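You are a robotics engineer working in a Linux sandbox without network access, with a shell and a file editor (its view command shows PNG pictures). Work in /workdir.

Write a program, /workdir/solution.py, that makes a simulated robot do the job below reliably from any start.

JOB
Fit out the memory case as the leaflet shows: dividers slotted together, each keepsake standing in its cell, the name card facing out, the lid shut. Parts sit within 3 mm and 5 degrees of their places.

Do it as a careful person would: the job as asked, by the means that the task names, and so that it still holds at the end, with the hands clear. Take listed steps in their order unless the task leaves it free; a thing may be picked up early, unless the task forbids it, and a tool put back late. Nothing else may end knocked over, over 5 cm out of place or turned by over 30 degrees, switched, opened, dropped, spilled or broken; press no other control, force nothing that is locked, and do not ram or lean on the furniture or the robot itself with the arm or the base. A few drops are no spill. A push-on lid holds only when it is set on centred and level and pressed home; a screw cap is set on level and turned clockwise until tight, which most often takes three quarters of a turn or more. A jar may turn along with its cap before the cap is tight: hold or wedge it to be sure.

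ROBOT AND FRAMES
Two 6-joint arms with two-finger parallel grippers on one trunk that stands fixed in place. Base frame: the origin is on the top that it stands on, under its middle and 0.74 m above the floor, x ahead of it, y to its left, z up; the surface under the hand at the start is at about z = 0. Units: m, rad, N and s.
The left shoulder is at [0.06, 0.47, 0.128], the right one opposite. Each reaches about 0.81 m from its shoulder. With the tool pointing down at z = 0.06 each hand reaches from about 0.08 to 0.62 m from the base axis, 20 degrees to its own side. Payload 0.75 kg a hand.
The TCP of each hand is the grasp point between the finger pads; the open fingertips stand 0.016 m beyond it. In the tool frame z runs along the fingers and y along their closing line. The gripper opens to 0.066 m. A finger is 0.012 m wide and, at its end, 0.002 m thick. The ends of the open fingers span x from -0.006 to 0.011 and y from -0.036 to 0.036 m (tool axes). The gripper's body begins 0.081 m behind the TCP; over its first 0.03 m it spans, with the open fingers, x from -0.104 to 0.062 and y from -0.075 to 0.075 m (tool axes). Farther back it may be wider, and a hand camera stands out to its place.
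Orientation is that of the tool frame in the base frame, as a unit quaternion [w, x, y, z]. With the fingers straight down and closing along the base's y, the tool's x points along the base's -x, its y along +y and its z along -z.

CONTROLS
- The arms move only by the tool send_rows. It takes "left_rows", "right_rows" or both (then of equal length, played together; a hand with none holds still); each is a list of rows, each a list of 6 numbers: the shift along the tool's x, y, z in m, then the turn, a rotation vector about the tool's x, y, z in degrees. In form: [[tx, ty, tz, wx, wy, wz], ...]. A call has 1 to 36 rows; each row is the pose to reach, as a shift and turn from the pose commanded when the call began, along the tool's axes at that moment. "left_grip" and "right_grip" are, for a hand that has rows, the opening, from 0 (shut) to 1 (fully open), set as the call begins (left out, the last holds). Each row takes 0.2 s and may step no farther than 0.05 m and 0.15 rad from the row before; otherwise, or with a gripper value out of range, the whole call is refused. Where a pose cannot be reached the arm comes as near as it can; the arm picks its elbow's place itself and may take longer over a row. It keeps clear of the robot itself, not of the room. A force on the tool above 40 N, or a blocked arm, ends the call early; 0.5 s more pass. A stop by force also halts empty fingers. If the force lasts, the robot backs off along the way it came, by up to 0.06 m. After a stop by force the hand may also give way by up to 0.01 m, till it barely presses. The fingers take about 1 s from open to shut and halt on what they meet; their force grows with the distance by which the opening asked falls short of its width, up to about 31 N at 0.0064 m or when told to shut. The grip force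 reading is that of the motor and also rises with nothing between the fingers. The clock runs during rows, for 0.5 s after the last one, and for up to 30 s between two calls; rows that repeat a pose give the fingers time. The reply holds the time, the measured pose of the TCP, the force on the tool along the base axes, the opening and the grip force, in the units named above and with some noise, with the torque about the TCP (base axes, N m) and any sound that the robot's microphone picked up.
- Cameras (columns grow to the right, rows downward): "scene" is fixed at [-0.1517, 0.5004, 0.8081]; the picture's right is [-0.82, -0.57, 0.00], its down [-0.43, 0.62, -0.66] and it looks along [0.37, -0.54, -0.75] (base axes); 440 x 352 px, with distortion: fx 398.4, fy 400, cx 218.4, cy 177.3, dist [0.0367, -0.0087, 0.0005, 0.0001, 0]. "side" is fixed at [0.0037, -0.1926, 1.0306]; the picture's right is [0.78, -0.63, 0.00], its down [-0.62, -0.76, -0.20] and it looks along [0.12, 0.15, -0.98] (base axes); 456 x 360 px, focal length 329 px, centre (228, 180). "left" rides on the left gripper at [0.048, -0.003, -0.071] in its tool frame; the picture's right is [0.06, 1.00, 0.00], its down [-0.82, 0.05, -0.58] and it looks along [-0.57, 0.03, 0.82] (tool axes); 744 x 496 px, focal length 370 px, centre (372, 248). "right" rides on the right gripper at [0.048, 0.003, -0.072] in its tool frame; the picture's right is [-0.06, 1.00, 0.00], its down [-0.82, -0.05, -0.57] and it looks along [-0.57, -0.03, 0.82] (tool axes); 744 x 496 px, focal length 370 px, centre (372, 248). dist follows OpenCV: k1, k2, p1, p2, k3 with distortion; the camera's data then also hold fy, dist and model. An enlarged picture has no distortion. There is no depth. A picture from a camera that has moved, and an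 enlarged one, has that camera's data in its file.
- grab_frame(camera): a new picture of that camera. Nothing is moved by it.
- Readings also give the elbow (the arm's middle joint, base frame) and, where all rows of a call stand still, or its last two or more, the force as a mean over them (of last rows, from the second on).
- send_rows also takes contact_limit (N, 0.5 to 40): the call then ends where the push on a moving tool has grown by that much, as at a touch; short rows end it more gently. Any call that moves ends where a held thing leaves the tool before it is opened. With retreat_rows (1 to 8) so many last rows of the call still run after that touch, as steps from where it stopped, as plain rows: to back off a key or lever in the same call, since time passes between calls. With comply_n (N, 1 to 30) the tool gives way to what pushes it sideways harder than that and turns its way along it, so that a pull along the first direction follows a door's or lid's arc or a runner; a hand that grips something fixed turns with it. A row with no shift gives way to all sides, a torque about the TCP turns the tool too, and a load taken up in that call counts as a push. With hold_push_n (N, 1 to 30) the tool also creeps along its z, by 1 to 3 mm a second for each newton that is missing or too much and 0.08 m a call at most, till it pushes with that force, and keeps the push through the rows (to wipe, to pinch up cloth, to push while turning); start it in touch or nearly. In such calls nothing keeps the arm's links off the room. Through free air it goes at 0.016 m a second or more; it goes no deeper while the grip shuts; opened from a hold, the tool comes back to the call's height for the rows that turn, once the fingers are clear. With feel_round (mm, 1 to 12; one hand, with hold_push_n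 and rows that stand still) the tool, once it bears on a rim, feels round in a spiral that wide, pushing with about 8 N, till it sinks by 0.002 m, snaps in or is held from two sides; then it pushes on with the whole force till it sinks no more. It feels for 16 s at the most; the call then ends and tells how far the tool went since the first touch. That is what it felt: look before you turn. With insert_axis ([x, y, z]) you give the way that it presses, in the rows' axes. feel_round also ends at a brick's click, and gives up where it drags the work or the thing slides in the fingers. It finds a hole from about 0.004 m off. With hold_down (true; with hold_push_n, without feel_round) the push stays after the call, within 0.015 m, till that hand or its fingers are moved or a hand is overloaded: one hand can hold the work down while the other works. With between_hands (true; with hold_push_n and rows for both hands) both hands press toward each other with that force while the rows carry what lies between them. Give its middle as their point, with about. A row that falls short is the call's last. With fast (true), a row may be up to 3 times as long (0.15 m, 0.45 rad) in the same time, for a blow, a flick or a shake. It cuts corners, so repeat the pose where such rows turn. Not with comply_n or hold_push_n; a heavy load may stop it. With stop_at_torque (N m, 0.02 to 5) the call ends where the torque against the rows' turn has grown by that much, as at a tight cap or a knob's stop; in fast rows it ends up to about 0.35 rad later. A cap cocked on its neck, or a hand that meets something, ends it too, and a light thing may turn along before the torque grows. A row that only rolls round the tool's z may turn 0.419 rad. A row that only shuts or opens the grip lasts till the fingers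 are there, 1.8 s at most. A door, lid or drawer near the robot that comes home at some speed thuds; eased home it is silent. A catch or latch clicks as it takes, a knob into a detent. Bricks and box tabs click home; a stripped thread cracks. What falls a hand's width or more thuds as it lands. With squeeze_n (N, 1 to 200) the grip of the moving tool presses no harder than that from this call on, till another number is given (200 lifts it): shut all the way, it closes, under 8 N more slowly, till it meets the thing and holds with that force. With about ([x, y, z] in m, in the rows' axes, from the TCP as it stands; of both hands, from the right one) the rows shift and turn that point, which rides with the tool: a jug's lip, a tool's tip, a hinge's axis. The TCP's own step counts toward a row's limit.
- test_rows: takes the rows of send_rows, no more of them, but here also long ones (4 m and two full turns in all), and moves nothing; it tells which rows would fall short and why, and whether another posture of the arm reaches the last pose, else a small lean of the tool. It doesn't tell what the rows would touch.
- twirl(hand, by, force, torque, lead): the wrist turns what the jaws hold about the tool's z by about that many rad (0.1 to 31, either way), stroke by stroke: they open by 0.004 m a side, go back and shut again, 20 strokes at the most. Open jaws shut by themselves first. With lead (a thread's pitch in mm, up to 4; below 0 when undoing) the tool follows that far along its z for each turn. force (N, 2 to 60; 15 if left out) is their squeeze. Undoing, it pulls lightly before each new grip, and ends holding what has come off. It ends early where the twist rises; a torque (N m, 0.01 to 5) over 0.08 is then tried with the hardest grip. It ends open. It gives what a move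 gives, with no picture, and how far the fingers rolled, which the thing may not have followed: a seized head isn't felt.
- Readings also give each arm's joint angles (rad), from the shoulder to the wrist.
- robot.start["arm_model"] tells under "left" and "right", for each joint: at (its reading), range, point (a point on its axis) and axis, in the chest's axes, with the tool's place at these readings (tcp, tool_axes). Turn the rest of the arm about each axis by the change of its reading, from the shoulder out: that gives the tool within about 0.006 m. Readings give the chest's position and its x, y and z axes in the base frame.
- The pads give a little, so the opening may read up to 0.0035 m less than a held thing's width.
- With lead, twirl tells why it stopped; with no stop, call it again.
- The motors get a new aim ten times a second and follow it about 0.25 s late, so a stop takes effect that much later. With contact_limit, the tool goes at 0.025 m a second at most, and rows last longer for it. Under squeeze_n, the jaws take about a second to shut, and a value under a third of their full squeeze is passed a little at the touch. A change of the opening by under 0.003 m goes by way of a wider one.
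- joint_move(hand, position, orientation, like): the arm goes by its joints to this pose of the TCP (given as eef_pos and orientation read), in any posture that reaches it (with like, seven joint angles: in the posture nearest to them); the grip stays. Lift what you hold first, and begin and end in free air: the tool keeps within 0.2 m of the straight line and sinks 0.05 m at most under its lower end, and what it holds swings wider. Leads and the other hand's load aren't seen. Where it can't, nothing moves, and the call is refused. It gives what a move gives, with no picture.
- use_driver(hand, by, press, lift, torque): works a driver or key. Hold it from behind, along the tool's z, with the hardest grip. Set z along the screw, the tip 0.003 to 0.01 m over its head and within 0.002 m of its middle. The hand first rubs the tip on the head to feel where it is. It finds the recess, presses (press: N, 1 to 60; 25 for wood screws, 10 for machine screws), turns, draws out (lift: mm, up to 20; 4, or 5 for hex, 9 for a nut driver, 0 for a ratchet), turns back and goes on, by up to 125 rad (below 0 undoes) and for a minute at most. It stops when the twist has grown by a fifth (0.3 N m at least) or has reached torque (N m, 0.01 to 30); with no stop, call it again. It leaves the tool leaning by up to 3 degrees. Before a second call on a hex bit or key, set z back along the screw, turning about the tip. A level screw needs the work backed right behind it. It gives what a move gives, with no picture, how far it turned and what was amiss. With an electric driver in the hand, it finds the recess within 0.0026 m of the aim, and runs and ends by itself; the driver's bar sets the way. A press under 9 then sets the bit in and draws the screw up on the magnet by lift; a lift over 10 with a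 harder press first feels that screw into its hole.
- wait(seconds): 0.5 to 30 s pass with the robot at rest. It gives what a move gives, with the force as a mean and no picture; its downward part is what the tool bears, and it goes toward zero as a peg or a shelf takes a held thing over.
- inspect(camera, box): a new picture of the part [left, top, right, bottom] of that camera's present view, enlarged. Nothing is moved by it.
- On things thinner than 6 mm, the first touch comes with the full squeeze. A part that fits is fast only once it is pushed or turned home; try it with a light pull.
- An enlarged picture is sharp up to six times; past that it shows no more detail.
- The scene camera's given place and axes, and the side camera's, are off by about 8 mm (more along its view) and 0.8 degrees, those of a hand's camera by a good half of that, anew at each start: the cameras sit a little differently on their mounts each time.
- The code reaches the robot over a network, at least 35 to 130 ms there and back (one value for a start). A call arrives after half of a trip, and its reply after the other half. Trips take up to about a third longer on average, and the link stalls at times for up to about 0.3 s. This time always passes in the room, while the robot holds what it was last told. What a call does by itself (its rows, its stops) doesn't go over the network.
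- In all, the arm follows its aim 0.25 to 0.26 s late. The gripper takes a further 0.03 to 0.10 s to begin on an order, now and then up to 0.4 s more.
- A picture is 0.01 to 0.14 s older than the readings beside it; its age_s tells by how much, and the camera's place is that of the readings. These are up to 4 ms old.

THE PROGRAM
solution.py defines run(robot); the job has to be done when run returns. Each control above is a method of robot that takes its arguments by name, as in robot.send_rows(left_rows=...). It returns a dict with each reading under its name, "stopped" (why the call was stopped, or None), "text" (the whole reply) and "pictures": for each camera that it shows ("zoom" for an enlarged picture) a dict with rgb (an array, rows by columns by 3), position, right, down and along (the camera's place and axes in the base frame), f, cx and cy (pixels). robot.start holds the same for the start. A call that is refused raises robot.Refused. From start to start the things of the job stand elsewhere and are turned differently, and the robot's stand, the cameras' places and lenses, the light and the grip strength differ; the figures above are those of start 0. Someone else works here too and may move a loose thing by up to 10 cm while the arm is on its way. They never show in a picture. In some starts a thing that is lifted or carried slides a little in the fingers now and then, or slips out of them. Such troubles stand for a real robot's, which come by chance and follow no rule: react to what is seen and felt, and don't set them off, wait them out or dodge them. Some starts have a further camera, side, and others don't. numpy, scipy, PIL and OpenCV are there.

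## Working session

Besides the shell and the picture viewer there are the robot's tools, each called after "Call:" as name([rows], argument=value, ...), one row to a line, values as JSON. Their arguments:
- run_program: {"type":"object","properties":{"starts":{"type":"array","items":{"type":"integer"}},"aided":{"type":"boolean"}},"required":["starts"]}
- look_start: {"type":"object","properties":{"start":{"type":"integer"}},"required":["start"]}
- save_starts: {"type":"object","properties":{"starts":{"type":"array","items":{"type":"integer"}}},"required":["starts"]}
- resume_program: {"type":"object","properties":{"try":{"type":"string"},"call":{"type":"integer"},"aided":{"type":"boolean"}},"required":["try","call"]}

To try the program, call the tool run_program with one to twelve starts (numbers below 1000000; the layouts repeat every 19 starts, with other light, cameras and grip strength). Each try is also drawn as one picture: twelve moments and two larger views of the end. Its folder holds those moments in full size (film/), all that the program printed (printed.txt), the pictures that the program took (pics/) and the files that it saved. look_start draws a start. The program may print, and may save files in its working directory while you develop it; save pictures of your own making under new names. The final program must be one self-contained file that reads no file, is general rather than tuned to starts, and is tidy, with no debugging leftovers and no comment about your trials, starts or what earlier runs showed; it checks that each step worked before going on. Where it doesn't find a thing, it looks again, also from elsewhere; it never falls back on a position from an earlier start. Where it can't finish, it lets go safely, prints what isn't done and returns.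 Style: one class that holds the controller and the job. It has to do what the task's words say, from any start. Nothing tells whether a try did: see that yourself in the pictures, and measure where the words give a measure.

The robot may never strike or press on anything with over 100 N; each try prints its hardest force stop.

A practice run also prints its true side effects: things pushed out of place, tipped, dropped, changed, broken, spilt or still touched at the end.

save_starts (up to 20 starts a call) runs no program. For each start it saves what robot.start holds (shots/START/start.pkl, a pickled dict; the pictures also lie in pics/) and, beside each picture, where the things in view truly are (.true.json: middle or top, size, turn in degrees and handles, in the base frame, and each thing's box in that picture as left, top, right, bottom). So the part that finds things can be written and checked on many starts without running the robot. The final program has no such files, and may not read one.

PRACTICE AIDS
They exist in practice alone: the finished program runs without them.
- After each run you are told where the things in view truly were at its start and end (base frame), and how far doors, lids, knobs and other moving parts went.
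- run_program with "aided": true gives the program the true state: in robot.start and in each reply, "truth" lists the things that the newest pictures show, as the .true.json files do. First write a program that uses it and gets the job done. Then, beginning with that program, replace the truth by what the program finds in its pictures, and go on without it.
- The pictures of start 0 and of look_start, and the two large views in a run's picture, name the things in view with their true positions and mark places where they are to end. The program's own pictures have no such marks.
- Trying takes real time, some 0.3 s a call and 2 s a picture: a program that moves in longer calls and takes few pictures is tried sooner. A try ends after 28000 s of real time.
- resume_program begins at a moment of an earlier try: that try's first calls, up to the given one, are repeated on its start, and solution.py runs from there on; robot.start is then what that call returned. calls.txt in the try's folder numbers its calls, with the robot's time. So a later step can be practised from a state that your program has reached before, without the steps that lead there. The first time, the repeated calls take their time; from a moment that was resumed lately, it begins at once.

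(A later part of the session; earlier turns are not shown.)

```bash
cd /workdir && cat src/40_vision.py
```

```text
    # ------------------------------------------------------------ pictures

    @staticmethod
    def make_view(camera, picture):
        rgb, f, cx, cy = picture["rgb"], picture["f"], picture["cx"], picture["cy"]
        if "dist" in picture:
            given = np.array([[f, 0, cx - 0.5], [0, picture["fy"], cy - 0.5], [0, 0, 1]])
            plain = np.array([[f, 0, cx - 0.5], [0, f, cy - 0.5], [0, 0, 1]])
            rgb = cv2.undistort(rgb, given, np.array(picture["dist"]), None, plain)
        axes = Rotation.from_matrix(np.transpose([picture["right"], picture["down"], picture["along"]]))
        T = pose(picture["position"], axes.as_matrix())
        return NS(camera=camera, rgb=rgb.astype(np.float32), f=f, centre=np.array([cx - 0.5, cy - 0.5]),
                  size=np.array(rgb.shape[1::-1]), given=T, T=T, hidden=np.zeros(rgb.shape[:2], np.uint8))

    @staticmethod
    def project(view, P, T=None):
        """Pixels and depths of points."""
        C = apply(inv(view.T if T is None else T), P)
        return view.centre + view.f * C[..., :2] / np.maximum(C[..., 2:], 1e-3), C[..., 2]

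    @staticmethod
    def rays(view, uv):
        return np.concatenate([(uv - view.centre) / view.f, np.ones(uv.shape[:-1] + (1,))], -1) @ view.T[:3, :3].T

    @staticmethod
    def read_at(image, uv, outside=0):
        """The picture's values at pixels uv, whose shape is (n, m, 2)."""
        return cv2.remap(image, uv.astype(np.float32), None, cv2.INTER_LINEAR, borderValue=(outside,) * 3)

    def calibrate(self, hand, view):
        """Finds how the camera sits on the hand, from the edges of the open fingers."""
        P, along, side = [], [], []
        for s in SIGNS:
            corner = (FINGER + [0, FULL_OPEN / 2, 0]) * [1, s, 1]
            for a, b, count in ((0, 1, 30), (1, 2, 8), (3, 4, 25)):
                P.append(corner[a] + np.linspace(0.12, 0.88, count)[:, None] * (corner[b] - corner[a]))
                along += [corner[b] - corner[a]] * count
                side += [s] * count
        P, along, side = np.vstack(P), np.array(along), np.array(side)
        grey, d, prior = cv2.GaussianBlur(view.rgb.mean(2), (0, 0), 0.7), np.zeros(6), np.linalg.inv(spread(3.5, 0.4))
        for reach in (45, 35, 25, 10, 4, 3):
            uv = self.project(view, P, nudge(MOUNT[hand], d))[0]
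            tangent = self.project(view, P + along * MM, nudge(MOUNT[hand], d))[0] - uv
            normal = tangent[:, ::-1] * [1, -1] * (side / np.linalg.norm(tangent, axis=1))[:, None]
            offsets = np.arange(-reach - 4, reach + 5.0)
            line = self.read_at(grey, uv[:, None] + offsets[:, None] * normal[:, None])
            slope = gaussian_filter1d(line, 1, order=1)
            step = (slope / (gaussian_filter1d(line, 1.5) + 8) * (np.roll(line, 4, 1) < 80))[:, 4:-4]
            best, row = step.argmax(1), np.arange(len(P))
            edge = uv + (offsets + self.peak_shift(slope))[row, best + 4][:, None] * normal
            seen = (step[row, best] > 0.1) & (uv > 5).all(1) & (uv < view.size - 5).all(1)

            def misfit(change):
                return ((self.project(view, P, nudge(MOUNT[hand], change))[0] - edge) * normal).sum(1)[seen]
            for _ in range(6):
                r = misfit(d)
                J = np.stack([(misfit(d + e * 1e-5) - r) / 1e-5 for e in np.eye(6)], 1)
                scale = max(2 * np.median(np.abs(r)), 0.5)
                weighted = J.T * 0.3 / (scale ** 2 + r ** 2)
                d = d - np.linalg.solve(weighted @ J + prior, weighted @ r + prior @ d)
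        self.arms[hand].mount = nudge(MOUNT[hand], d)
        return (np.abs(misfit(d)) < 0.6).sum() > 0.75 * len(P)

    @staticmethod
    def peak_shift(curve):
        """For each sample of each row, how far off the top of the parabola through its neighbours is."""
        before, after = np.roll(curve, 1, 1), np.roll(curve, -1, 1)
        return np.clip(0.5 * (before - after) / np.minimum(before - 2 * curve + after, -1e-6), -0.5, 0.5)

    def snap(self, camera, points=None):
        """A picture with its expected pose; enlarged round the given points, if any."""
        arm = self.arms[camera]
        if points is None:
            picture = self.robot.grab_frame(camera=camera)["pictures"][camera]
        else:
            whole = self.make_view(camera, self.robot.start["pictures"][camera])
            uv = self.project(whole, points, self.where(camera) @ arm.mount)[0]
            half = whole.size / 2 * np.clip(((np.ptp(uv, axis=0) + 30) / whole.size).max(), 0.2, 0.95)
            middle = np.clip((uv.min(0) + uv.max(0)) / 2, half, whole.size - half)
            box = np.r_[middle - half, middle + half].round().astype(int).tolist()
            picture = self.robot.inspect(camera=camera, box=box)["pictures"]["zoom"]
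        return self.hand_view(camera, picture)

    def hand_view(self, hand, picture):
        arm, view = self.arms[hand], self.make_view(hand, picture)
        view.read = view.given @ inv(arm.given_mount)
        view.q = self.inverse(hand, view.read, self.reading(hand)[1])
        error, view.doubt = self.misreading(hand, view.q, doubt=True)
        view.pivot = nudge(view.read, error)[:3, 3]
        view.T = nudge(view.read, error) @ arm.mount
        view.fingers = self.finger_pixels(view, self.now[hand + "_opening"])
        view.hidden = cv2.dilate(view.fingers | self.robot_pixels(view), np.ones((9, 9), np.uint8))
        return view

    def finger_pixels(self, view, width):
        outline = np.vstack([FINGER[0] + 0.5 * (FINGER[0] - FINGER[1]), FINGER,
                             [[0.0172, 0.02, -0.026], [0.018, 0.07, -0.03], [-0.01, 0.07, -0.05]]])
        mask = np.zeros_like(view.hidden)
        for s in SIGNS:
            uv = self.project(view, (outline + [0, width / 2, 0]) * [1, s, 1], self.arms[view.camera].mount)[0]
            cv2.fillPoly(mask, [uv.round().astype(np.int32)], 1)
        return mask

    @staticmethod
    def robot_pixels(view):
        """Large dark grey patches: the arms."""
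        smooth = cv2.GaussianBlur(view.rgb, (0, 0), 1.2)
        top = smooth.max(2)
        dark = ((top < 75) & (top - smooth.min(2) < 7 + 0.12 * top)).astype(np.uint8)
        _, label, stats, _ = cv2.connectedComponentsWithStats(cv2.morphologyEx(dark, cv2.MORPH_OPEN, np.ones((7, 7))))
        return ((stats[:, 4] > 8000)[label] & (label > 0)).astype(np.uint8)

    # ------------------------------------------------------------ matching the model's edges

    def cast(self, origin, rays, ignore=()):
        """For each ray: the distance to the first body, that body's number, and its colour there."""
        depth, owner, colour = np.full(len(rays), np.inf), np.full(len(rays), -1), np.zeros((len(rays), 3))
        for number, (name, body) in enumerate(self.bodies.items()):
            if name in ignore:
                continue
            o, D, s = apply(inv(body.T), origin), rays @ body.T[:3, :3], body.shape
            slowness = 1 / np.where(np.abs(D) < 1e-9, 1e-9, D)
            a, b = (s.lo.min(0) - o) * slowness, (s.hi.max(0) - o) * slowness
            near = np.flatnonzero(np.minimum(a, b).max(1) < np.maximum(a, b).min(1))
            a, b = (slowness[near].T[:, :, None] * (side - o).T[:, None, :] for side in (s.lo, s.hi))
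            enter = np.minimum(a, b)
            first = enter.max(0)
            first[(first > np.maximum(a, b).min(0)) | (first < 0)] = np.inf
            box, row = first.argmin(1), np.arange(len(near))
            won = first[row, box] < depth[near]
            upward = np.abs(body.T[2, :3])[enter[:, row, box].argmax(0)] * (not s.printed)
            depth[near[won]], owner[near[won]] = first[row, box][won], number
            colour[near[won]] = (s.colour[box] * (0.5 + 0.5 * upward)[:, None])[won]
        return depth, owner, colour

    def edge_samples(self, view, names, spacing, ruled=True):
        """Points on the bodies' edges that the view should show clearly, with the colours on both sides."""
        parts = []
        for number, (name, body) in enumerate(self.bodies.items()):
            if name not in names:
                continue
            s, P = body.shape, apply(body.T, body.shape.points)
            uv, depth = self.project(view, P)
            facing = np.einsum("nij,nj->ni", s.faces, apply(inv(body.T), view.T[:3, 3]) - s.points).max(1) >= 0
            k = np.flatnonzero(facing & (depth > 0.02) & (uv > 4).all(1) & (uv < view.size - 5).all(1) & (ruled | ~s.ruled))
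            tangent = self.project(view, P[k] + s.step[k] @ body.T[:3, :3].T)[0] - uv[k]
            length = np.linalg.norm(tangent, axis=1) + 1e-9
            pick = np.diff(np.floor(np.cumsum(length / spacing / (1 + s.ruled[k]))), prepend=0) > 0
            k = k[pick]
            parts.append(dict(P=P[k], uv=uv[k], depth=depth[k], tangent=(tangent / length[:, None])[pick], ruled=s.ruled[k],
                              edge=s.edge[k] + 10000 * number, body=np.full(len(k), name, object),
                              printed=np.full(len(k), s.printed)))
        S = {key: np.concatenate([part[key] for part in parts]) for key in parts[0]}
        S["normal"] = S["tangent"][:, ::-1] * [-1, 1]

        def beside(offset):
            return self.cast(view.T[:3, 3], self.rays(view, S["uv"] + offset * S["normal"]))

        def keep(mask):
            S.update({key: value[mask] for key, value in S.items()})
        keep(view.hidden[tuple(S["uv"].round().astype(int).T[::-1])] == 0)
        (near_a, _, S["a"]), (near_b, _, S["b"]) = beside(-0.05), beside(0.05)
        ahead = np.minimum(near_a, near_b) - S["depth"]
        keep((ahead > -0.4 * MM) & (ahead < 2 * MM) & ((np.abs(S["a"] - S["b"]).max(1) < 12) == S["ruled"]))
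        keep(np.all([np.abs(beside(offset)[2] - S[side]).max(1) < 12
                     for side, offset in (("a", -1.3), ("a", -2.8), ("b", 1.3), ("b", 2.8))], 0) | S["printed"])
        return NS(**S)

    def edge_evidence(self, view, S, reach):
        """Across each sample: how well each pixel looks like the expected edge, and its exact offset."""
        offsets = np.arange(-reach - 4, reach + 5.0)
        uv = S.uv[:, None] + offsets[:, None] * S.normal[:, None]
        line = sum(self.read_at(view.rgb, uv + t * S.tangent[:, None]) for t in (-2, 0, 2)) / 3
        level = gaussian_filter1d(line.mean(2), 1.5) + 8
        mix = np.array([[1 / 6, 1 / 6, 1 / 6], [1.2, -1.2, 0], [0.5, 0.5, -1]])
        contrast = np.log((S.b + 8) / (S.a + 8)) @ mix.T
        size, mean = np.linalg.norm(contrast, axis=1)[:, None] + 1e-9, (S.a + S.b) / 2 + 8
        signal = np.einsum("nsc,nc->ns", line, contrast / size @ mix / mean * mean.mean(1)[:, None])
        ruled = S.ruled[:, None]
        curve = np.where(ruled, -gaussian_filter1d(line.mean(2), 1.2, order=2), gaussian_filter1d(signal, 1, order=1))
        curve[S.printed] = np.linalg.norm(gaussian_filter1d(line[S.printed], 1, axis=1, order=1), axis=2) / 1.7
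        size[S.printed] = 0.4
        strength = curve / level * np.where(ruled, 45, 3.2 / size)
        peak = (curve > np.roll(curve, 1, 1)) & (curve >= np.roll(curve, -1, 1)) & ~(ruled & (strength > 4))
        score = np.clip((strength - 0.12) / 0.4, 0, 1) * peak * (self.read_at(view.hidden, uv, 1) == 0)
        return score[:, 4:-4], (offsets + self.peak_shift(curve))[:, 4:-4]

    def edge_jacobian(self, view, S, names):
        """Pixels across each edge for each change of the camera ("camera") and of the named bodies."""
        slant = -((S.uv - view.centre) * S.normal).sum(1) / view.f
        pull = np.c_[S.normal, slant] * (view.f / S.depth)[:, None] @ view.T[:3, :3].T
        blocks = []
        for name in names:
            if name == "camera":
                pivot, moves = view.pivot, -np.ones(len(pull))
            else:
                pivot, moves = self.bodies[name].T[:3, 3], np.isin(S.body, [name] + self.seated() * (name == "case"))
            blocks.append(np.c_[pull, np.cross(S.P - pivot, pull)] * moves[:, None])
        return np.hstack(blocks)

    def shift(self, view, name, d):
        if name == "camera":
            view.T, view.pivot = nudge(view.T, d, view.pivot), view.pivot + d[:3]
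        else:
            self.bodies[name].T = nudge(self.bodies[name].T, d)
            for rider in self.seated():
                self.bodies[rider].T = self.bodies["case"].T @ self.bodies[rider].seat

    def seated(self):
        return [name for name, body in self.bodies.items() if body.seat is not None]

    def search(self, view, name, names, doubt):
        """Moves the camera or one body, within its doubt, to where most edges of the named bodies match."""
        total = np.zeros(6)
        for _ in range(3):
            S = self.edge_samples(view, names, 12, ruled=False)
            if len(S.P) < 8:
                break
            J = self.edge_jacobian(view, S, [name])
            reach = int(min(3 * np.sqrt(np.percentile(((J @ doubt) * J).sum(1), 80)), 80))
            if reach < 4:
                break
            score, offsets = self.edge_evidence(view, S, reach + 2)[0], np.arange(-reach - 2, reach + 3)
            mean, root, precision = np.zeros(6), np.linalg.cholesky(doubt), np.linalg.inv(doubt)
            for width in np.geomspace(max(reach / 6, 2), max(reach / 25, 1.2), 7):
                field = np.stack([(score * np.exp(-0.5 * ((offsets - o) / width) ** 2)).max(1) for o in offsets], 1)
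                field[:, [0, -1]] = 0
                X = mean + self.random.standard_normal((1500, 6)) @ root.T
                index = np.clip((X @ J.T).round().astype(int) + reach + 2, 0, len(offsets) - 1)
                value = field[np.arange(len(J)), index].sum(1) - 0.5 * ((X @ precision) * X).sum(1)
                elite = X[np.argsort(-value)[:60]]
                mean, root = elite.mean(0), np.linalg.cholesky(1.5 * np.cov(elite.T) + 1e-5 * doubt)
            self.shift(view, name, mean)
            total, doubt = total + mean, doubt * 0.06
        return total

    def match(self, view, doubts, names):
        """Fits the poses named in doubts to the edges of the named bodies.

        Returns for each fitted pose its change and covariance, and for each body how many edge
        samples were found and how many were looked for. A ruled line counts for a quarter.
        """
        steady = [name for name in names if name not in doubts or name == "case"]
        total = np.concatenate([self.search(view, name, steady if name == "camera" else [name], doubt)
                                for name, doubt in doubts.items()])
        prior = np.linalg.inv(block_diag(*doubts.values()))
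        posterior, support = np.linalg.inv(prior), {name: np.zeros(2) for name in names}
        for width in (2.5, 1.5, 1.0):
            S = self.edge_samples(view, names, 6)
            if len(S.P) < 8:
                break
            J, d, row = self.edge_jacobian(view, S, doubts), np.zeros(len(total)), np.arange(len(S.P))
            score, offset = self.edge_evidence(view, S, 7)
            _, group, count = np.unique(S.edge, return_inverse=True, return_counts=True)
            variance = 0.3 ** 2 + count[group] * (0.22 ** 2 + (0.1 * MM * view.f / S.depth) ** 2)
            for _ in range(6):
                fits = score / (1 + ((offset - (J @ d)[:, None]) / width) ** 2) ** 2
                best = fits.argmax(1)
                weighted = J.T * fits[row, best] / variance
                posterior = np.linalg.inv(weighted @ J + prior)
                d = posterior @ (weighted @ offset[row, best] - prior @ total)
            for i, name in enumerate(doubts):
                self.shift(view, name, d[6 * i:6 * i + 6])
            total += d
            S.found = (score[row, best] > 0.15) & (np.abs(offset[row, best] - J @ d) < 1.3)
            for name in names:
                own = (S.body == name) * np.where(S.ruled, 0.25, 1)
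                support[name] = np.array([own @ S.found, own.sum()])
            view.samples = S
        return {name: (total[6 * i:6 * i + 6], posterior[6 * i:6 * i + 6, 6 * i:6 * i + 6])
                for i, name in enumerate(doubts)}, support

    @staticmethod
    def shows(support, share, count=6):
        return support[0] > max(share * support[1], count)

    def locate(self, view, loose=None, least=0.55):
        """Finds the true pose of a view and, with it, of the case and the loose bodies {name: doubt}.

        What it shows about the arm is learnt. If too little of the board shows, the view keeps the
        pose that the arm gave it, and the result is False.
        """
        case, loose = self.bodies["case"], loose or {}
        names = [name for name, body in self.bodies.items() if body.sure or name in loose]
        before = {name: body.T for name, body in self.bodies.items()}, view.T, view.pivot
        for slack in (1, 4, 16):
            doubt = view.doubt * 2 * slack + spread(0.4, 0.1) * slack ** 2
            doubts = {"camera": doubt, "case": case.doubt + (slack - 1) / 3 * self.case_play(), **loose}
            fitted, view.support = self.match(view, doubts, names)
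            if self.shows(sum(view.support[name] for name in names if name not in loose), least, 30):
                break
            view.T, view.pivot = before[1:]
            for name, T in before[0].items():
                self.bodies[name].T = T
        else:
            view.support = self.match(view, loose, list(loose))[1] if loose else {}
            return False
        case.doubt = fitted["case"][1] + self.case_play() * 0.01
        change, posterior = fitted["camera"]
        covariance = np.linalg.inv(np.linalg.inv(posterior) - 0.98 * np.linalg.inv(doubt))
        error = delta(view.T @ inv(self.arms[view.camera].mount), view.read)
        self.learn(view.camera, view.q, error + covariance @ np.linalg.solve(doubt, 0.98 * change), covariance)
        return True

    @staticmethod
    def case_play():
        """The case lies flat, with a little play between its stops."""
        return np.diag([0.8 * MM, 0.8 * MM, 0.02 * MM, 1e-4, 1e-4, 0.4 * DEG]) ** 2

    def look(self, hand, loose=None, points=None):
        view = self.snap(hand, points)
        view.located = self.locate(view, loose)
        return view

    def add_body(self, name, form, T, sure=False, doubt=None):
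        """sure bodies serve to locate the cameras. grasp is a body's pose in the hand, seat that in the case."""
        self.bodies[name] = NS(shape=form, T=T, sure=sure, doubt=doubt, grasp=None, width=0, seat=None)

    # ------------------------------------------------------------ finding the board and the lid

    def top_down(self, view, z):
        """The view laid onto the level plane at z: the plane's points, their tones, and which of them show."""
        P = np.dstack([GROUND, np.full(GROUND.shape[:2], z)])
        uv, depth = self.project(view, P)
        return P, self.tones(self.read_at(view.rgb, uv)), (self.read_at(view.hidden, uv, 1) == 0) & (depth > 0.02)

    @staticmethod
    def place_pattern(layers, pattern, size, yaws):
        """The level pose at which a pattern, one map of weights for each top-down layer, scores best, and that score."""
        u, v = np.meshgrid(*[np.arange(-size, size + 1, CELL)] * 2, indexing="ij")
        best = None
        for yaw in yaws:
            weights = pattern(u * np.cos(yaw * DEG) + v * np.sin(yaw * DEG), v * np.cos(yaw * DEG) - u * np.sin(yaw * DEG))
            score = sum(cv2.filter2D(layer.astype(np.float32), -1, weight.astype(np.float32), borderType=cv2.BORDER_CONSTANT)
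                        for layer, weight in zip(layers, weights))
            spot = np.unravel_index(score.argmax(), score.shape)
            if best is None or score[spot] > best[1]:
                best = at(*GROUND[spot] / MM, 0, yaw), score[spot]
        return best

    def find_board(self, views):
        """The rough pose of the board: where its outline best covers the green in the views."""
        def pattern(x, y):
            out = np.max([MAT_X[0] - x, x - MAT_X[1], MAT_Y[0] - y, y - MAT_Y[1]], 0)
            return [np.where((out > 0) | ((np.abs(x) < 90) & (np.abs(y) < 120)), -1.0 * (out < 40), 1)]
        votes = 0
        for view in views:
            _, tones, shows = self.top_down(view, MAT_Z * MM)
            votes += shows * np.where((tones[..., 1] < -0.14) & (tones[..., 2] < -0.11), 1, -0.6 * (tones[..., 0] > -0.6))
        return self.place_pattern([votes], pattern, 450, range(-180, 180, 2))[0]

    def spot_lid(self, view):
        """Looks for the lid's wooden frame anywhere in a view; if it is there, the lid becomes a body."""
        def pattern(x, y):
            out = np.maximum(np.abs(x) - 84, np.abs(y) - 114)
            frame = np.abs(out + 8) < 7.5
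            return (frame - 0.6 * (np.abs(np.abs(out + 8) - 22) < 7)) / frame.sum(), -1.0 * frame / frame.sum()
        P, tones, shows = self.top_down(view, 17 * MM)
        eye, off = view.T[:3, 3], tones - self.arms[view.camera].tint - self.tones(np.array(WALNUT))
        shows[shows] = self.cast(eye, P[shows] - eye, ["lid"])[0] > 1
        wood = (off[..., 0] < 0.6) & (np.abs(off[..., 1]) < 0.17) & (np.abs(off[..., 2]) < 0.17)
        T, score = self.place_pattern([shows & wood, shows & ~wood], pattern, 170, range(-90, 90, 3))
        if score < 0.42:
            return False
        self.add_body("lid", LID, raised(T, 5 * MM))
        seen = self.shows(self.match(view, {"lid": spread([4, 4, 1], [1, 1, 2])}, ["lid"])[1]["lid"], 0.75, 30)
        for name in ["lid"] if not seen else [n for n in KEEPSAKES if n in self.bodies and self.on_lid(self.bodies[n].T)]:
            del self.bodies[name]
        return "lid" in self.bodies

    def on_lid(self, T):
        return "lid" in self.bodies and (np.abs((inv(self.bodies["lid"].T) @ T)[:2, 3]) < LID.hi.max(0)[:2]).all()
```

```bash
cd /workdir && cat src/45_things.py src/50_parts.py
```

```text
    # ------------------------------------------------------------ finding loose things

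    @staticmethod
    def tones(rgb):
        """Log brightness, log red to green and log blue to green."""
        r, g, b = np.moveaxis(np.log(rgb + 8), -1, 0)
        return np.stack([np.log((rgb.mean(-1) + 8) / 200), r - g, b - g], -1).astype(np.float32)

    def patch(self, view, ignore, around=None):
        """The view, or its part round a point, at about a pixel and a half to the millimetre, with what the model expects there."""
        corner, size, scale = np.zeros(2), view.size, 0.7
        if around is not None:
            uv, depth = self.project(view, around)
            scale, size = min(1.6 / MM * depth / view.f, 1), np.full(2, 0.1 * view.f / max(depth, 0.05))
            corner = uv - size / 2
        uv = corner + np.stack(np.meshgrid(*[np.arange(int(n * scale)) / scale for n in size]), -1)
        part = NS(T=view.T, f=view.f * scale, centre=(view.centre - corner) * scale)
        tones = self.tones(self.read_at(cv2.GaussianBlur(view.rgb, (0, 0), 0.45 / scale), uv)) - self.arms[view.camera].tint
        detail = np.abs(tones[..., 0] - cv2.GaussianBlur(tones[..., 0], (0, 0), 1.6))
        part.tones = np.dstack([tones, np.log(cv2.medianBlur(cv2.medianBlur(detail, 5), 5) + 0.01)])
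        rays = self.rays(view, uv[::2, ::2] + 0.5 / scale)
        depth, _, colour = self.cast(view.T[:3, 3], rays.reshape(-1, 3), ignore)
        model = np.c_[self.tones(colour), np.minimum(depth, 9)].astype(np.float32).reshape(*rays.shape[:2], 4)
        model = model.repeat(2, 0).repeat(2, 1)[:len(uv), :uv.shape[1]]
        part.expected, part.depth = model[..., :3], model[..., 3] * (self.read_at(view.fingers, uv, 1) == 0)
        return part

    def white_balance(self, view):
        """Learns a camera's colour cast and brightness from the mat."""
        part = self.patch(view, [])
        mat = (np.abs(part.expected - self.tones(np.array(MAT))).max(2) < 0.01) & (part.depth > 0)
        self.arms[view.camera].tint += np.median((part.tones[..., :3] - part.expected)[mat], axis=0)

    @staticmethod
    def paint_odds(part):
        """For each paint, the log odds that a pixel shows it and not what the model expects."""
        def density(off, width):
            return 0.025 / np.prod(width, -1) * (1 + ((off / width) ** 2).sum(-1) / 6) ** -5
        plain = 0
        for move in ((0, 0), (2, 0), (-2, 0), (0, 2), (0, -2)):
            off = part.tones - np.dstack([np.roll(part.expected, move, (0, 1)) - [0.1, 0, 0], np.full(part.depth.shape, -3.6)])
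            hue = 0.04 + 0.025 * np.maximum(-part.tones[..., 0], 0)
            plain = np.maximum(plain, density(off, np.dstack([np.where(off[..., 0] < 0, 0.6, 0.35), hue, hue, 0.8 + 0 * hue])))
        return [np.clip(np.log((density(part.tones - mean, np.array(width)) + 0.08) / (plain + 0.08)), -3, 3).astype(np.float32)
                for mean, width in PAINTS.values()]

    def likeness(self, part, form, poses, fine=True):
        """For each pose of a keepsake: its paints' odds summed over the area that shows, that area, and the area with nothing in the way."""
        surface, R, p = form.fine if fine else form.rough, poses[:, :3, :3], poses[:, None, :3, 3]
        sight = (part.T[:3, 3] - p) @ R - surface.points
        sight /= np.linalg.norm(sight, axis=2, keepdims=True)
        area = np.maximum(np.einsum("nmk,mk->nm", sight, surface.normals), 0) / MM ** 2
        if fine:
            Q = surface.points + sight.mean(0) * np.array([1, 2, 4, 6, 9, 13])[:, None, None] * MM
            area *= (np.linalg.norm(Q[..., :2], axis=2) > np.interp(Q[..., 2], *form.outline.T[::-1], 0, 0) - 0.2 * MM).all(0)
        uv, depth = self.project(part, surface.points @ R.transpose(0, 2, 1) + p)
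        shown = area * (cv2.remap(part.depth, uv.astype(np.float32), None, cv2.INTER_NEAREST) > depth - 3 * MM)
        total = sum((self.read_at(part.odds[k], uv[:, surface.paint == k]) * shown[:, surface.paint == k]).sum(1)
                    for k in set(surface.paint))
        return total, shown.sum(1), area.sum(1)

    def standing(self, form, X):
        """Poses of a keepsake that stands at x, y on the board. Right at the mat's edge it leans if the third number is positive."""
        x, y = X[:, :2].T / MM
        out = np.array([MAT_X[0] - x, x - MAT_X[1], MAT_Y[0] - y, y - MAT_Y[1]])
        off_mat = out.max(0) > np.where(X[:, 2] > 0, -5, 3)
        z, tilt = (np.interp(out.max(0) * MM, form.leaning[:, 0], form.leaning[:, k]) for k in (1, 2))
        axis = np.array([[0, -1, 0], [0, 1, 0], [1, 0, 0], [-1, 0, 0]])[out.argmax(0)]
        poses = np.tile(np.eye(4), (len(X), 1, 1))
        poses[:, :3, :3] = Rotation.from_rotvec(axis * (tilt * off_mat)[:, None]).as_matrix()
        poses[:, :3, 3] = np.c_[X[:, :2], np.where(off_mat, z, np.where((abs(x) < 80) & (abs(y) < 110), FLOOR_Z, MAT_Z) * MM)]
        return self.bodies["board"].T @ poses

    def fit_keepsake(self, view, name, poses_of, mean, width, least):
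        """Searches round mean for the numbers whose pose fits the picture best. None if that keepsake is not there."""
        form = KEEPSAKES[name][0]
        part = self.patch(view, [name], apply(poses_of(np.array([mean]))[0], [0, 0, form.height / 2]))
        part.odds = self.paint_odds(part)
        for step in range(8):
            X = mean + self.random.standard_normal((300 if step < 2 else 50, len(mean))) * width
            elite = X[np.argsort(-self.likeness(part, form, poses_of(X), step >= 2)[0])[:8]]
            mean, width = elite.mean(0), 1.1 * elite.std(0) + 0.3 * np.array(width)
        T = poses_of(mean[None])
        total, shown, whole = (value[0] for value in self.likeness(part, form, T))
        nearby = T.repeat(150, 0)
        nearby[:, :2, 3] += self.random.normal(0, 3 * MM, (150, 2))
        rival = max(self.likeness(part, other, nearby, False)[0].max() for other, _ in KEEPSAKES.values() if other is not form)
        self.fit_note = name, total, total / max(shown, 1), shown / max(whole, 1), rival
        return T[0] if total > max(least * max(shown, 240), 1.03 * rival) and shown > 0.4 * whole else None

    def fit_standing(self, view, name, near, width, least=0.85):
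        start = np.r_[apply(inv(self.bodies["board"].T), near)[:2], 0]
        return self.fit_keepsake(view, name, lambda X: self.standing(KEEPSAKES[name][0], X), start, [width, width, 1], least)

    def spot(self, view, names):
        """Looks for the named things anywhere in a view; those that it shows become bodies."""
        if "lid" in names:
            self.spot_lid(view)
        names = [name for name in names if name in KEEPSAKES]
        X = np.array(np.meshgrid(np.arange(-330, 400, 5), np.arange(-550, 550, 5), 1)).reshape(3, -1).T * MM
        X = X[self.in_sight(view, apply(self.bodies["board"].T, X * [1, 1, 20]))]
        if not names or not len(X):
            return
        part = self.patch(view, names)
        part.odds = self.paint_odds(part)
        for name in names:
            form = KEEPSAKES[name][0]
            poses = self.standing(form, X)
            hint = cv2.GaussianBlur(np.max([part.odds[k] for k in set(form.fine.paint)], 0) * (part.depth > 0), (0, 0), 4)
            uv = self.project(part, poses[:, :3, 3] + [0, 0, form.height / 2])[0]
            poses = poses[np.argsort(-self.read_at(hint, uv[None], -3)[0])[:1500]]
            total = self.likeness(part, form, poses, fine=False)[0]
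            for _ in range(4):
                near = poses[total.argmax(), :3, 3]
                if total.max() < 250:
                    break
                total[np.linalg.norm(poses[:, :3, 3] - near, axis=1) < 0.025] = 0
                T = self.fit_standing(view, name, near, 4 * MM)
                if T is not None and not self.on_lid(T) and self.room(
                        np.c_[apply(T, [[0, 0, 0.012]]), form.radius - 7 * MM], [name, "board"]) > 0:
                    self.add_body(name, form, T)
                    break

    def sight(self, hand, name):
        """Measures a loose thing from close by. Returns how far it is from where it was thought to be."""
        body = self.bodies[name]
        before = body.T
        if name == "lid":
            view = self.look(hand, {name: spread([2, 2, 0.7], [0.5, 0.5, 1], body.T)})
            seen = self.shows(view.support[name], 0.75, 30)
        else:
            view = self.look(hand)
            body.T = self.fit_standing(view, name, before[:3, 3], 3 * MM, least=0.2)
            seen = body.T is not None
        if not seen:
            del self.bodies[name]
            self.spot(view, [name])
            self.find([name], before[:3, 3])
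        return np.linalg.norm(self.bodies[name].T[:3, 3] - before[:3, 3]) + (not seen)

    def in_sight(self, view, P, T=None):
        """Which points lie near enough in the open part of a view."""
        uv, depth = self.project(view, P, T)
        clear = cv2.dilate(view.fingers, np.ones((25, 25), np.uint8), borderValue=1)
        near = np.linalg.norm(P - (view.T if T is None else T)[:3, 3], axis=1) < 0.42
        return (self.read_at(clear, uv[None], 1)[0] == 0) & (depth > 0.02) & near

    def find(self, names, near=None):
        if self.explore(names, near):
            raise Trouble(f"the {names[0]} is nowhere to be seen")

    def explore(self, names, near=None):
        """Looks over the table, each time where least has been seen, until the named things are found. Returns the rest."""
        def missing():
            return [name for name in names if name not in self.bodies]
        if not missing():
            return []
        ground = np.array(np.meshgrid(np.arange(-280, 301, 20), np.arange(-440, 421, 20), 20)).reshape(3, -1).T * MM
        ground = apply(self.bodies["board"].T, ground)
        unseen = np.array([self.room(np.array([[*p, 0]]), ["case", "lid", *KEEPSAKES]) > 0 for p in ground], float)
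        if near is not None:
            unseen *= np.exp(-np.linalg.norm(ground - near, axis=1) / 0.06)
        places, covers = [], []
        for hand, arm in self.arms.items():
            view, side = self.hand_view(hand, self.robot.start["pictures"][hand]), -np.sign(arm.point[0, 1])
            view.fingers = self.finger_pixels(view, FULL_OPEN)
            for bearing, radius, yaw, pitch in itertools.product(range(0, 101, 20), (0.28, 0.38, 0.48), (-40, 0, 40), (-25, -8)):
                p = np.r_[arm.point[0, :2], 0.21] + rot([0, 0, side * bearing * DEG]) @ [radius, 0, 0]
                places.append((hand, tool(p, side * bearing + yaw, pitch)))
                covers.append(self.in_sight(view, ground, places[-1][1] @ arm.mount))
        covers, looks = np.array(covers, float), 0
        while missing() and looks < 20 and covers.any():
            parked = np.array([self.is_parked(hand) for hand, _ in places])
            best = (covers @ unseen * np.where(parked, 0.5, 1)).argmax()
            hand, T = places[best]
            cover, covers[best] = covers[best].copy(), 0
            q = self.posture(hand, T)
            if q is None or self.room(self.hull(hand, T, q, FULL_OPEN)) < 0.02:
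                continue
            try:
                self.park(OTHER[hand])
                self.travel(hand, T)
            except Trouble:
                continue
            view, looks = self.look(hand), looks + 1
            self.spot(view, missing())
            eye = view.T[:3, 3]
            unseen *= 1 - 0.4 * cover
            unseen[self.in_sight(view, ground) & (self.cast(eye, ground - eye)[0] > 0.96)] *= 0.1
        return missing()

    # ------------------------------------------------------------ dividers and card

    def survey_board(self):
        """Calibrates the hand cameras, finds the board and takes a first fix of both arms on it."""
        pictures = self.robot.start["pictures"]
        calibrated = {hand: self.calibrate(hand, self.make_view(hand, pictures[hand])) for hand in HANDS}
        board = self.find_board([self.hand_view(camera, picture) if camera in HANDS else self.make_view(camera, picture)
                                 for camera, picture in pictures.items()])
        self.add_body("board", board_shape(), board, sure=True)
        self.add_body("case", case_shape(), board, sure=True, doubt=self.case_play())
        for name, (form, place) in FIXTURES.items():
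            self.add_body(name, form, board @ place)
        for name, (form, stand, _) in PARTS.items():
            self.add_body(name, form, board @ stand, sure=True)
        for hand in HANDS:
            side = np.sign(self.arms[hand].point[0, 1])
            for out, bearing in ((0.13, -25), (0.08, -35), (0.18, -15), (0.1, -10)):
                self.travel(hand, self.viewpoint(hand, apply(board, [0, out * side, 0]), bearing * side, 0.08, 0.27, rise=-8))
                if not calibrated[hand]:
                    calibrated[hand] = self.calibrate(hand, self.snap(hand))
                view = self.snap(hand)
                if self.locate(view, least=0.72):
                    break
            else:
                raise Trouble("the board is not where it seemed to be")
            self.white_balance(view)
            self.spot(view, [name for name in ("lid", *KEEPSAKES) if name not in self.bodies])
            self.park(hand)

    def plan_part(self, name):
        """Which hand takes a flat part, how it holds it, and the part's pose in the case."""
        part, case = self.bodies[name], self.bodies["case"]
        depth = 7.5 * MM if part.shape is CARD else 17 * MM
        options = []
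        for hand in HANDS:
            for pitch in (0, 8, 14, 20, 26):
                for yaw in (90, -90):
                    for flip in (0,) if part.shape is CARD else (0, 180):
                        hold = tool((0, 0, part.shape.hi[:, 2].max() - depth), yaw, pitch) @ at(-4, 0, -15)
                        seat = PARTS[name][2] @ at(0, 0, 0, flip)
                        places = [part.T] + [case.T @ seat @ turn([tilt * DEG, 0, 0]) for tilt in (-3, 3)]
                        postures = [self.posture(hand, raised(T @ hold, up)) for T in places for up in (0, 0.05)]
                        if all(q is not None for q in postures):
                            options.append((pitch / 10 + max(abs(q[5]) for q in postures), len(options), hand, hold, seat))
        if not options:
            raise Trouble(f"no hand can take the {name} to its place")
        return min(options)[2:]

    def take_part(self, hand, name, hold):
        part, arm = self.bodies[name], self.arms[hand]
        if self.apart(self.hull(hand, part.T @ hold, self.posture(hand, part.T @ hold), 0), self.present_hull(OTHER[hand])) < 0.04:
            self.park(OTHER[hand])
        self.travel(hand, raised(part.T @ hold, 0.04))
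        view = self.look(hand, {name: spread([0.6, 1, 0.02], [0.02, 0.7, 0.3], part.T)})
        if not self.shows(view.support[name], 0.5):
            raise Trouble(f"the {name} is not in its stand")
        arm.grip = 0.3
        self.move(hand, raised(part.T @ hold, 0.026), **{hand + "_grip": arm.grip})
        self.settle(hand, raised(part.T @ hold, 0.026), 2 * MM)
        self.move(hand, part.T @ hold, speed=0.012)
        self.settle(hand, part.T @ hold, tries=3)
        self.take_hold(hand, name, [0, 0, 0])
        print("   grasp", part.width, self.now[hand + "_grasp_force"], mm(delta(part.grasp, inv(hold))))
        self.move(hand, raised(self.where(hand), 0.02), speed=0.008, free=False)

    def watch(self, hand, name, doubt, least=0.6):
        """This hand looks at a part near the case. True if the part was seen."""
        corners = np.array(np.meshgrid([-0.09, 0.09], [-0.12, 0.12], [0.01, 0.07])).reshape(3, -1).T
        view = self.look(hand, {name: doubt}, apply(self.bodies["case"].T, corners))
        print("      support", view.support[name])
        return view.located and self.shows(view.support[name], least)

    def measure_part(self, hand, name):
        """Finds a held flat part: its own hand's camera shows its plane, the other one its place in that plane."""
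        part, arm = self.bodies[name], self.arms[hand]
        view = self.look(hand)
        before, sup = part.grasp, None
        if view.located:
            part.T = view.T @ inv(arm.mount) @ part.grasp
            if part.shape is not CARD:
                sup = self.match(view, {name: spread([1, 0.02, 0.02], [0.02, 0.02, 0.7], part.T)}, [name])[1][name]
        expected = part.T
        for slack in (1, 3):
            if self.watch(OTHER[hand], name, spread([0.15, 2 * slack, 2 * slack], [2 * slack, 0.1, 0.05], part.T)):
                part.grasp = inv(self.where(hand)) @ part.T
                print("      own", sup, "change", mm(delta(inv(before) @ part.grasp, np.eye(4))), "y", round(part.grasp[1, 3] * 1000, 2))
                return
            part.T = expected
        raise Trouble(f"the {name} is not seen in the hand")

    def feet(self, name, seat):
        """How far the two lower corners of a flat part are from their places: sideways, lengthwise and upwards."""
        part = self.bodies[name]
        corners = np.array([[0, s * part.shape.hi[:, 1].max(), part.shape.lo[:, 2].min()] for s in SIGNS])
        off = apply(inv(self.bodies["case"].T @ seat) @ part.T, corners) - corners
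        print("      ", (off * 1000).round(1).tolist(), self.now["left_ft_force"], self.now["right_ft_force"], "call", self.robot.n, "view", self.nv)
        return off / MM

    def holding(self, name, seat, height, along=0, side=0, lean=0):
        """The tool's pose that puts a flat part's lower corners so many mm off their places (one value, or one for each)."""
        part = self.bodies[name]
        length, foot = 2 * part.shape.hi[:, 1].max() / MM, part.shape.lo[:, 2].min()
        height, side = np.ones(2) * height, np.ones(2) * side
        tilt = turn([np.diff(height)[0] / length, lean * DEG, -np.diff(side)[0] / length])
        middle = at(side.mean(), along, height.mean() + foot / MM)
        return self.bodies["case"].T @ seat @ middle @ tilt @ pose((0, 0, -foot)) @ inv(part.grasp)

    def lower_divider(self, hand, name, seat):
        """Leads a divider past the rim and past the ribs or slots; where it catches, lifts it and tries anew."""
        rim, gate = RIM_Z - FLOOR_Z, 25.3 if self.bodies[name].shape is LONG else 15

        def place(*args, **options):
            return self.holding(name, seat, *args, **options)
        for attempt in range(12):
            self.measure_part(hand, name)
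            side, _, height = self.feet(name, seat).T
            s = SIGNS[attempt % 2]
            if height.max() > rim - 2.5:
                print("   rim")
                slope = -4.5 * s * np.array(SIGNS)
                self.move(hand, place(rim + 8 + slope, -3 * s), speed=0.006)
                self.settle(hand, place(rim + 8 + slope, -3 * s), 1.2 * MM, 3)
                self.move(hand, place(rim + slope, -3 * s), place(rim + slope, 4 * s), place(rim - 6, 4 * s), place(rim - 7),
                          speed=0.003, free=False)
            elif height.max() > gate - 2.5 or np.abs(side).max() > 4:
                print("   gate")
                self.move(hand, place(gate + 3), speed=0.005, free=False)
                self.settle(hand, place(gate + 3), 0.6 * MM, 3)
                sweep = [place(gate - 3 - 3 * k / 6, side=2 * s * np.sin((k + np.array([-0.4, 0.4])) * np.pi / 3)) for k in range(1, 7)]
                self.move(hand, place(gate - 3), *sweep, place(gate - 7), speed=0.0025, free=False)
            elif height.max() > 1.2:
                print("   home")
                self.move(hand, place(-3), speed=0.005, free=False)
            else:
                return
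        raise Trouble(f"the {name} does not go in")

    def lower_card(self, hand, name, seat):
        """Slides the card down the case's wall until its foot is in the holder."""
        mouth = 31.9 - FLOOR_Z

        def place(*args, **options):
            return self.holding(name, seat, *args, lean=-2, **options)
        for attempt in range(7):
            self.measure_part(hand, name)
            side, _, height = self.feet(name, seat).T
            if height.max() < mouth - 2.5 and side.mean() > -2.2:
                return
            s = SIGNS[attempt % 2]
            self.move(hand, place(max(height.max() + 2, mouth + 5), side=-7), speed=0.006, free=False)
            self.move(hand, place(mouth + 5, side=-5), speed=0.008)
            self.settle(hand, place(mouth + 4, side=-3), 0.8 * MM, 3)
            sweep = [place(mouth - 2 - 0.7 * k, 2.2 * s * np.sin(k * np.pi / 3), 3) for k in range(7)]
            self.move(hand, place(mouth + 3, side=3), *sweep, speed=0.003, free=False)
        raise Trouble(f"the {name} does not go in")

    def fit_part(self, name):
        part, case = self.bodies[name], self.bodies["case"]
        hand, hold, seat = self.plan_part(name)
        other, goal = OTHER[hand], case.T @ seat
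        hover = raised(goal @ hold, 0.049)
        avoid = [self.hull(hand, T, self.posture(hand, T), 0.02) for T in (hover, goal @ hold)]
        ends = np.array([[0, s * part.shape.hi[:, 1].max(), z] for s in SIGNS for z in (0, 0.055)])
        self.take_part(hand, name, hold)
        self.travel(other, self.vantage(other, apply(goal, ends), avoid, goal[:3, 0]))
        self.travel(hand, hover, height=hover[2, 3] + 0.006, speed=0.025)
        (self.lower_card if part.shape is CARD else self.lower_divider)(hand, name, seat)
        self.release(hand, 0.016)
        part.T = case.T @ seat
        seen = self.watch(other, name, spread([0.6, 0.7, 0.7], [0.3, 2, 0.3], part.T), 0.45)
        if not seen or np.abs(self.feet(name, seat)).max() > 2.5:
            raise Trouble(f"the {name} does not sit in its place")
        part.seat, part.sure = seat, part.shape is not CARD
```

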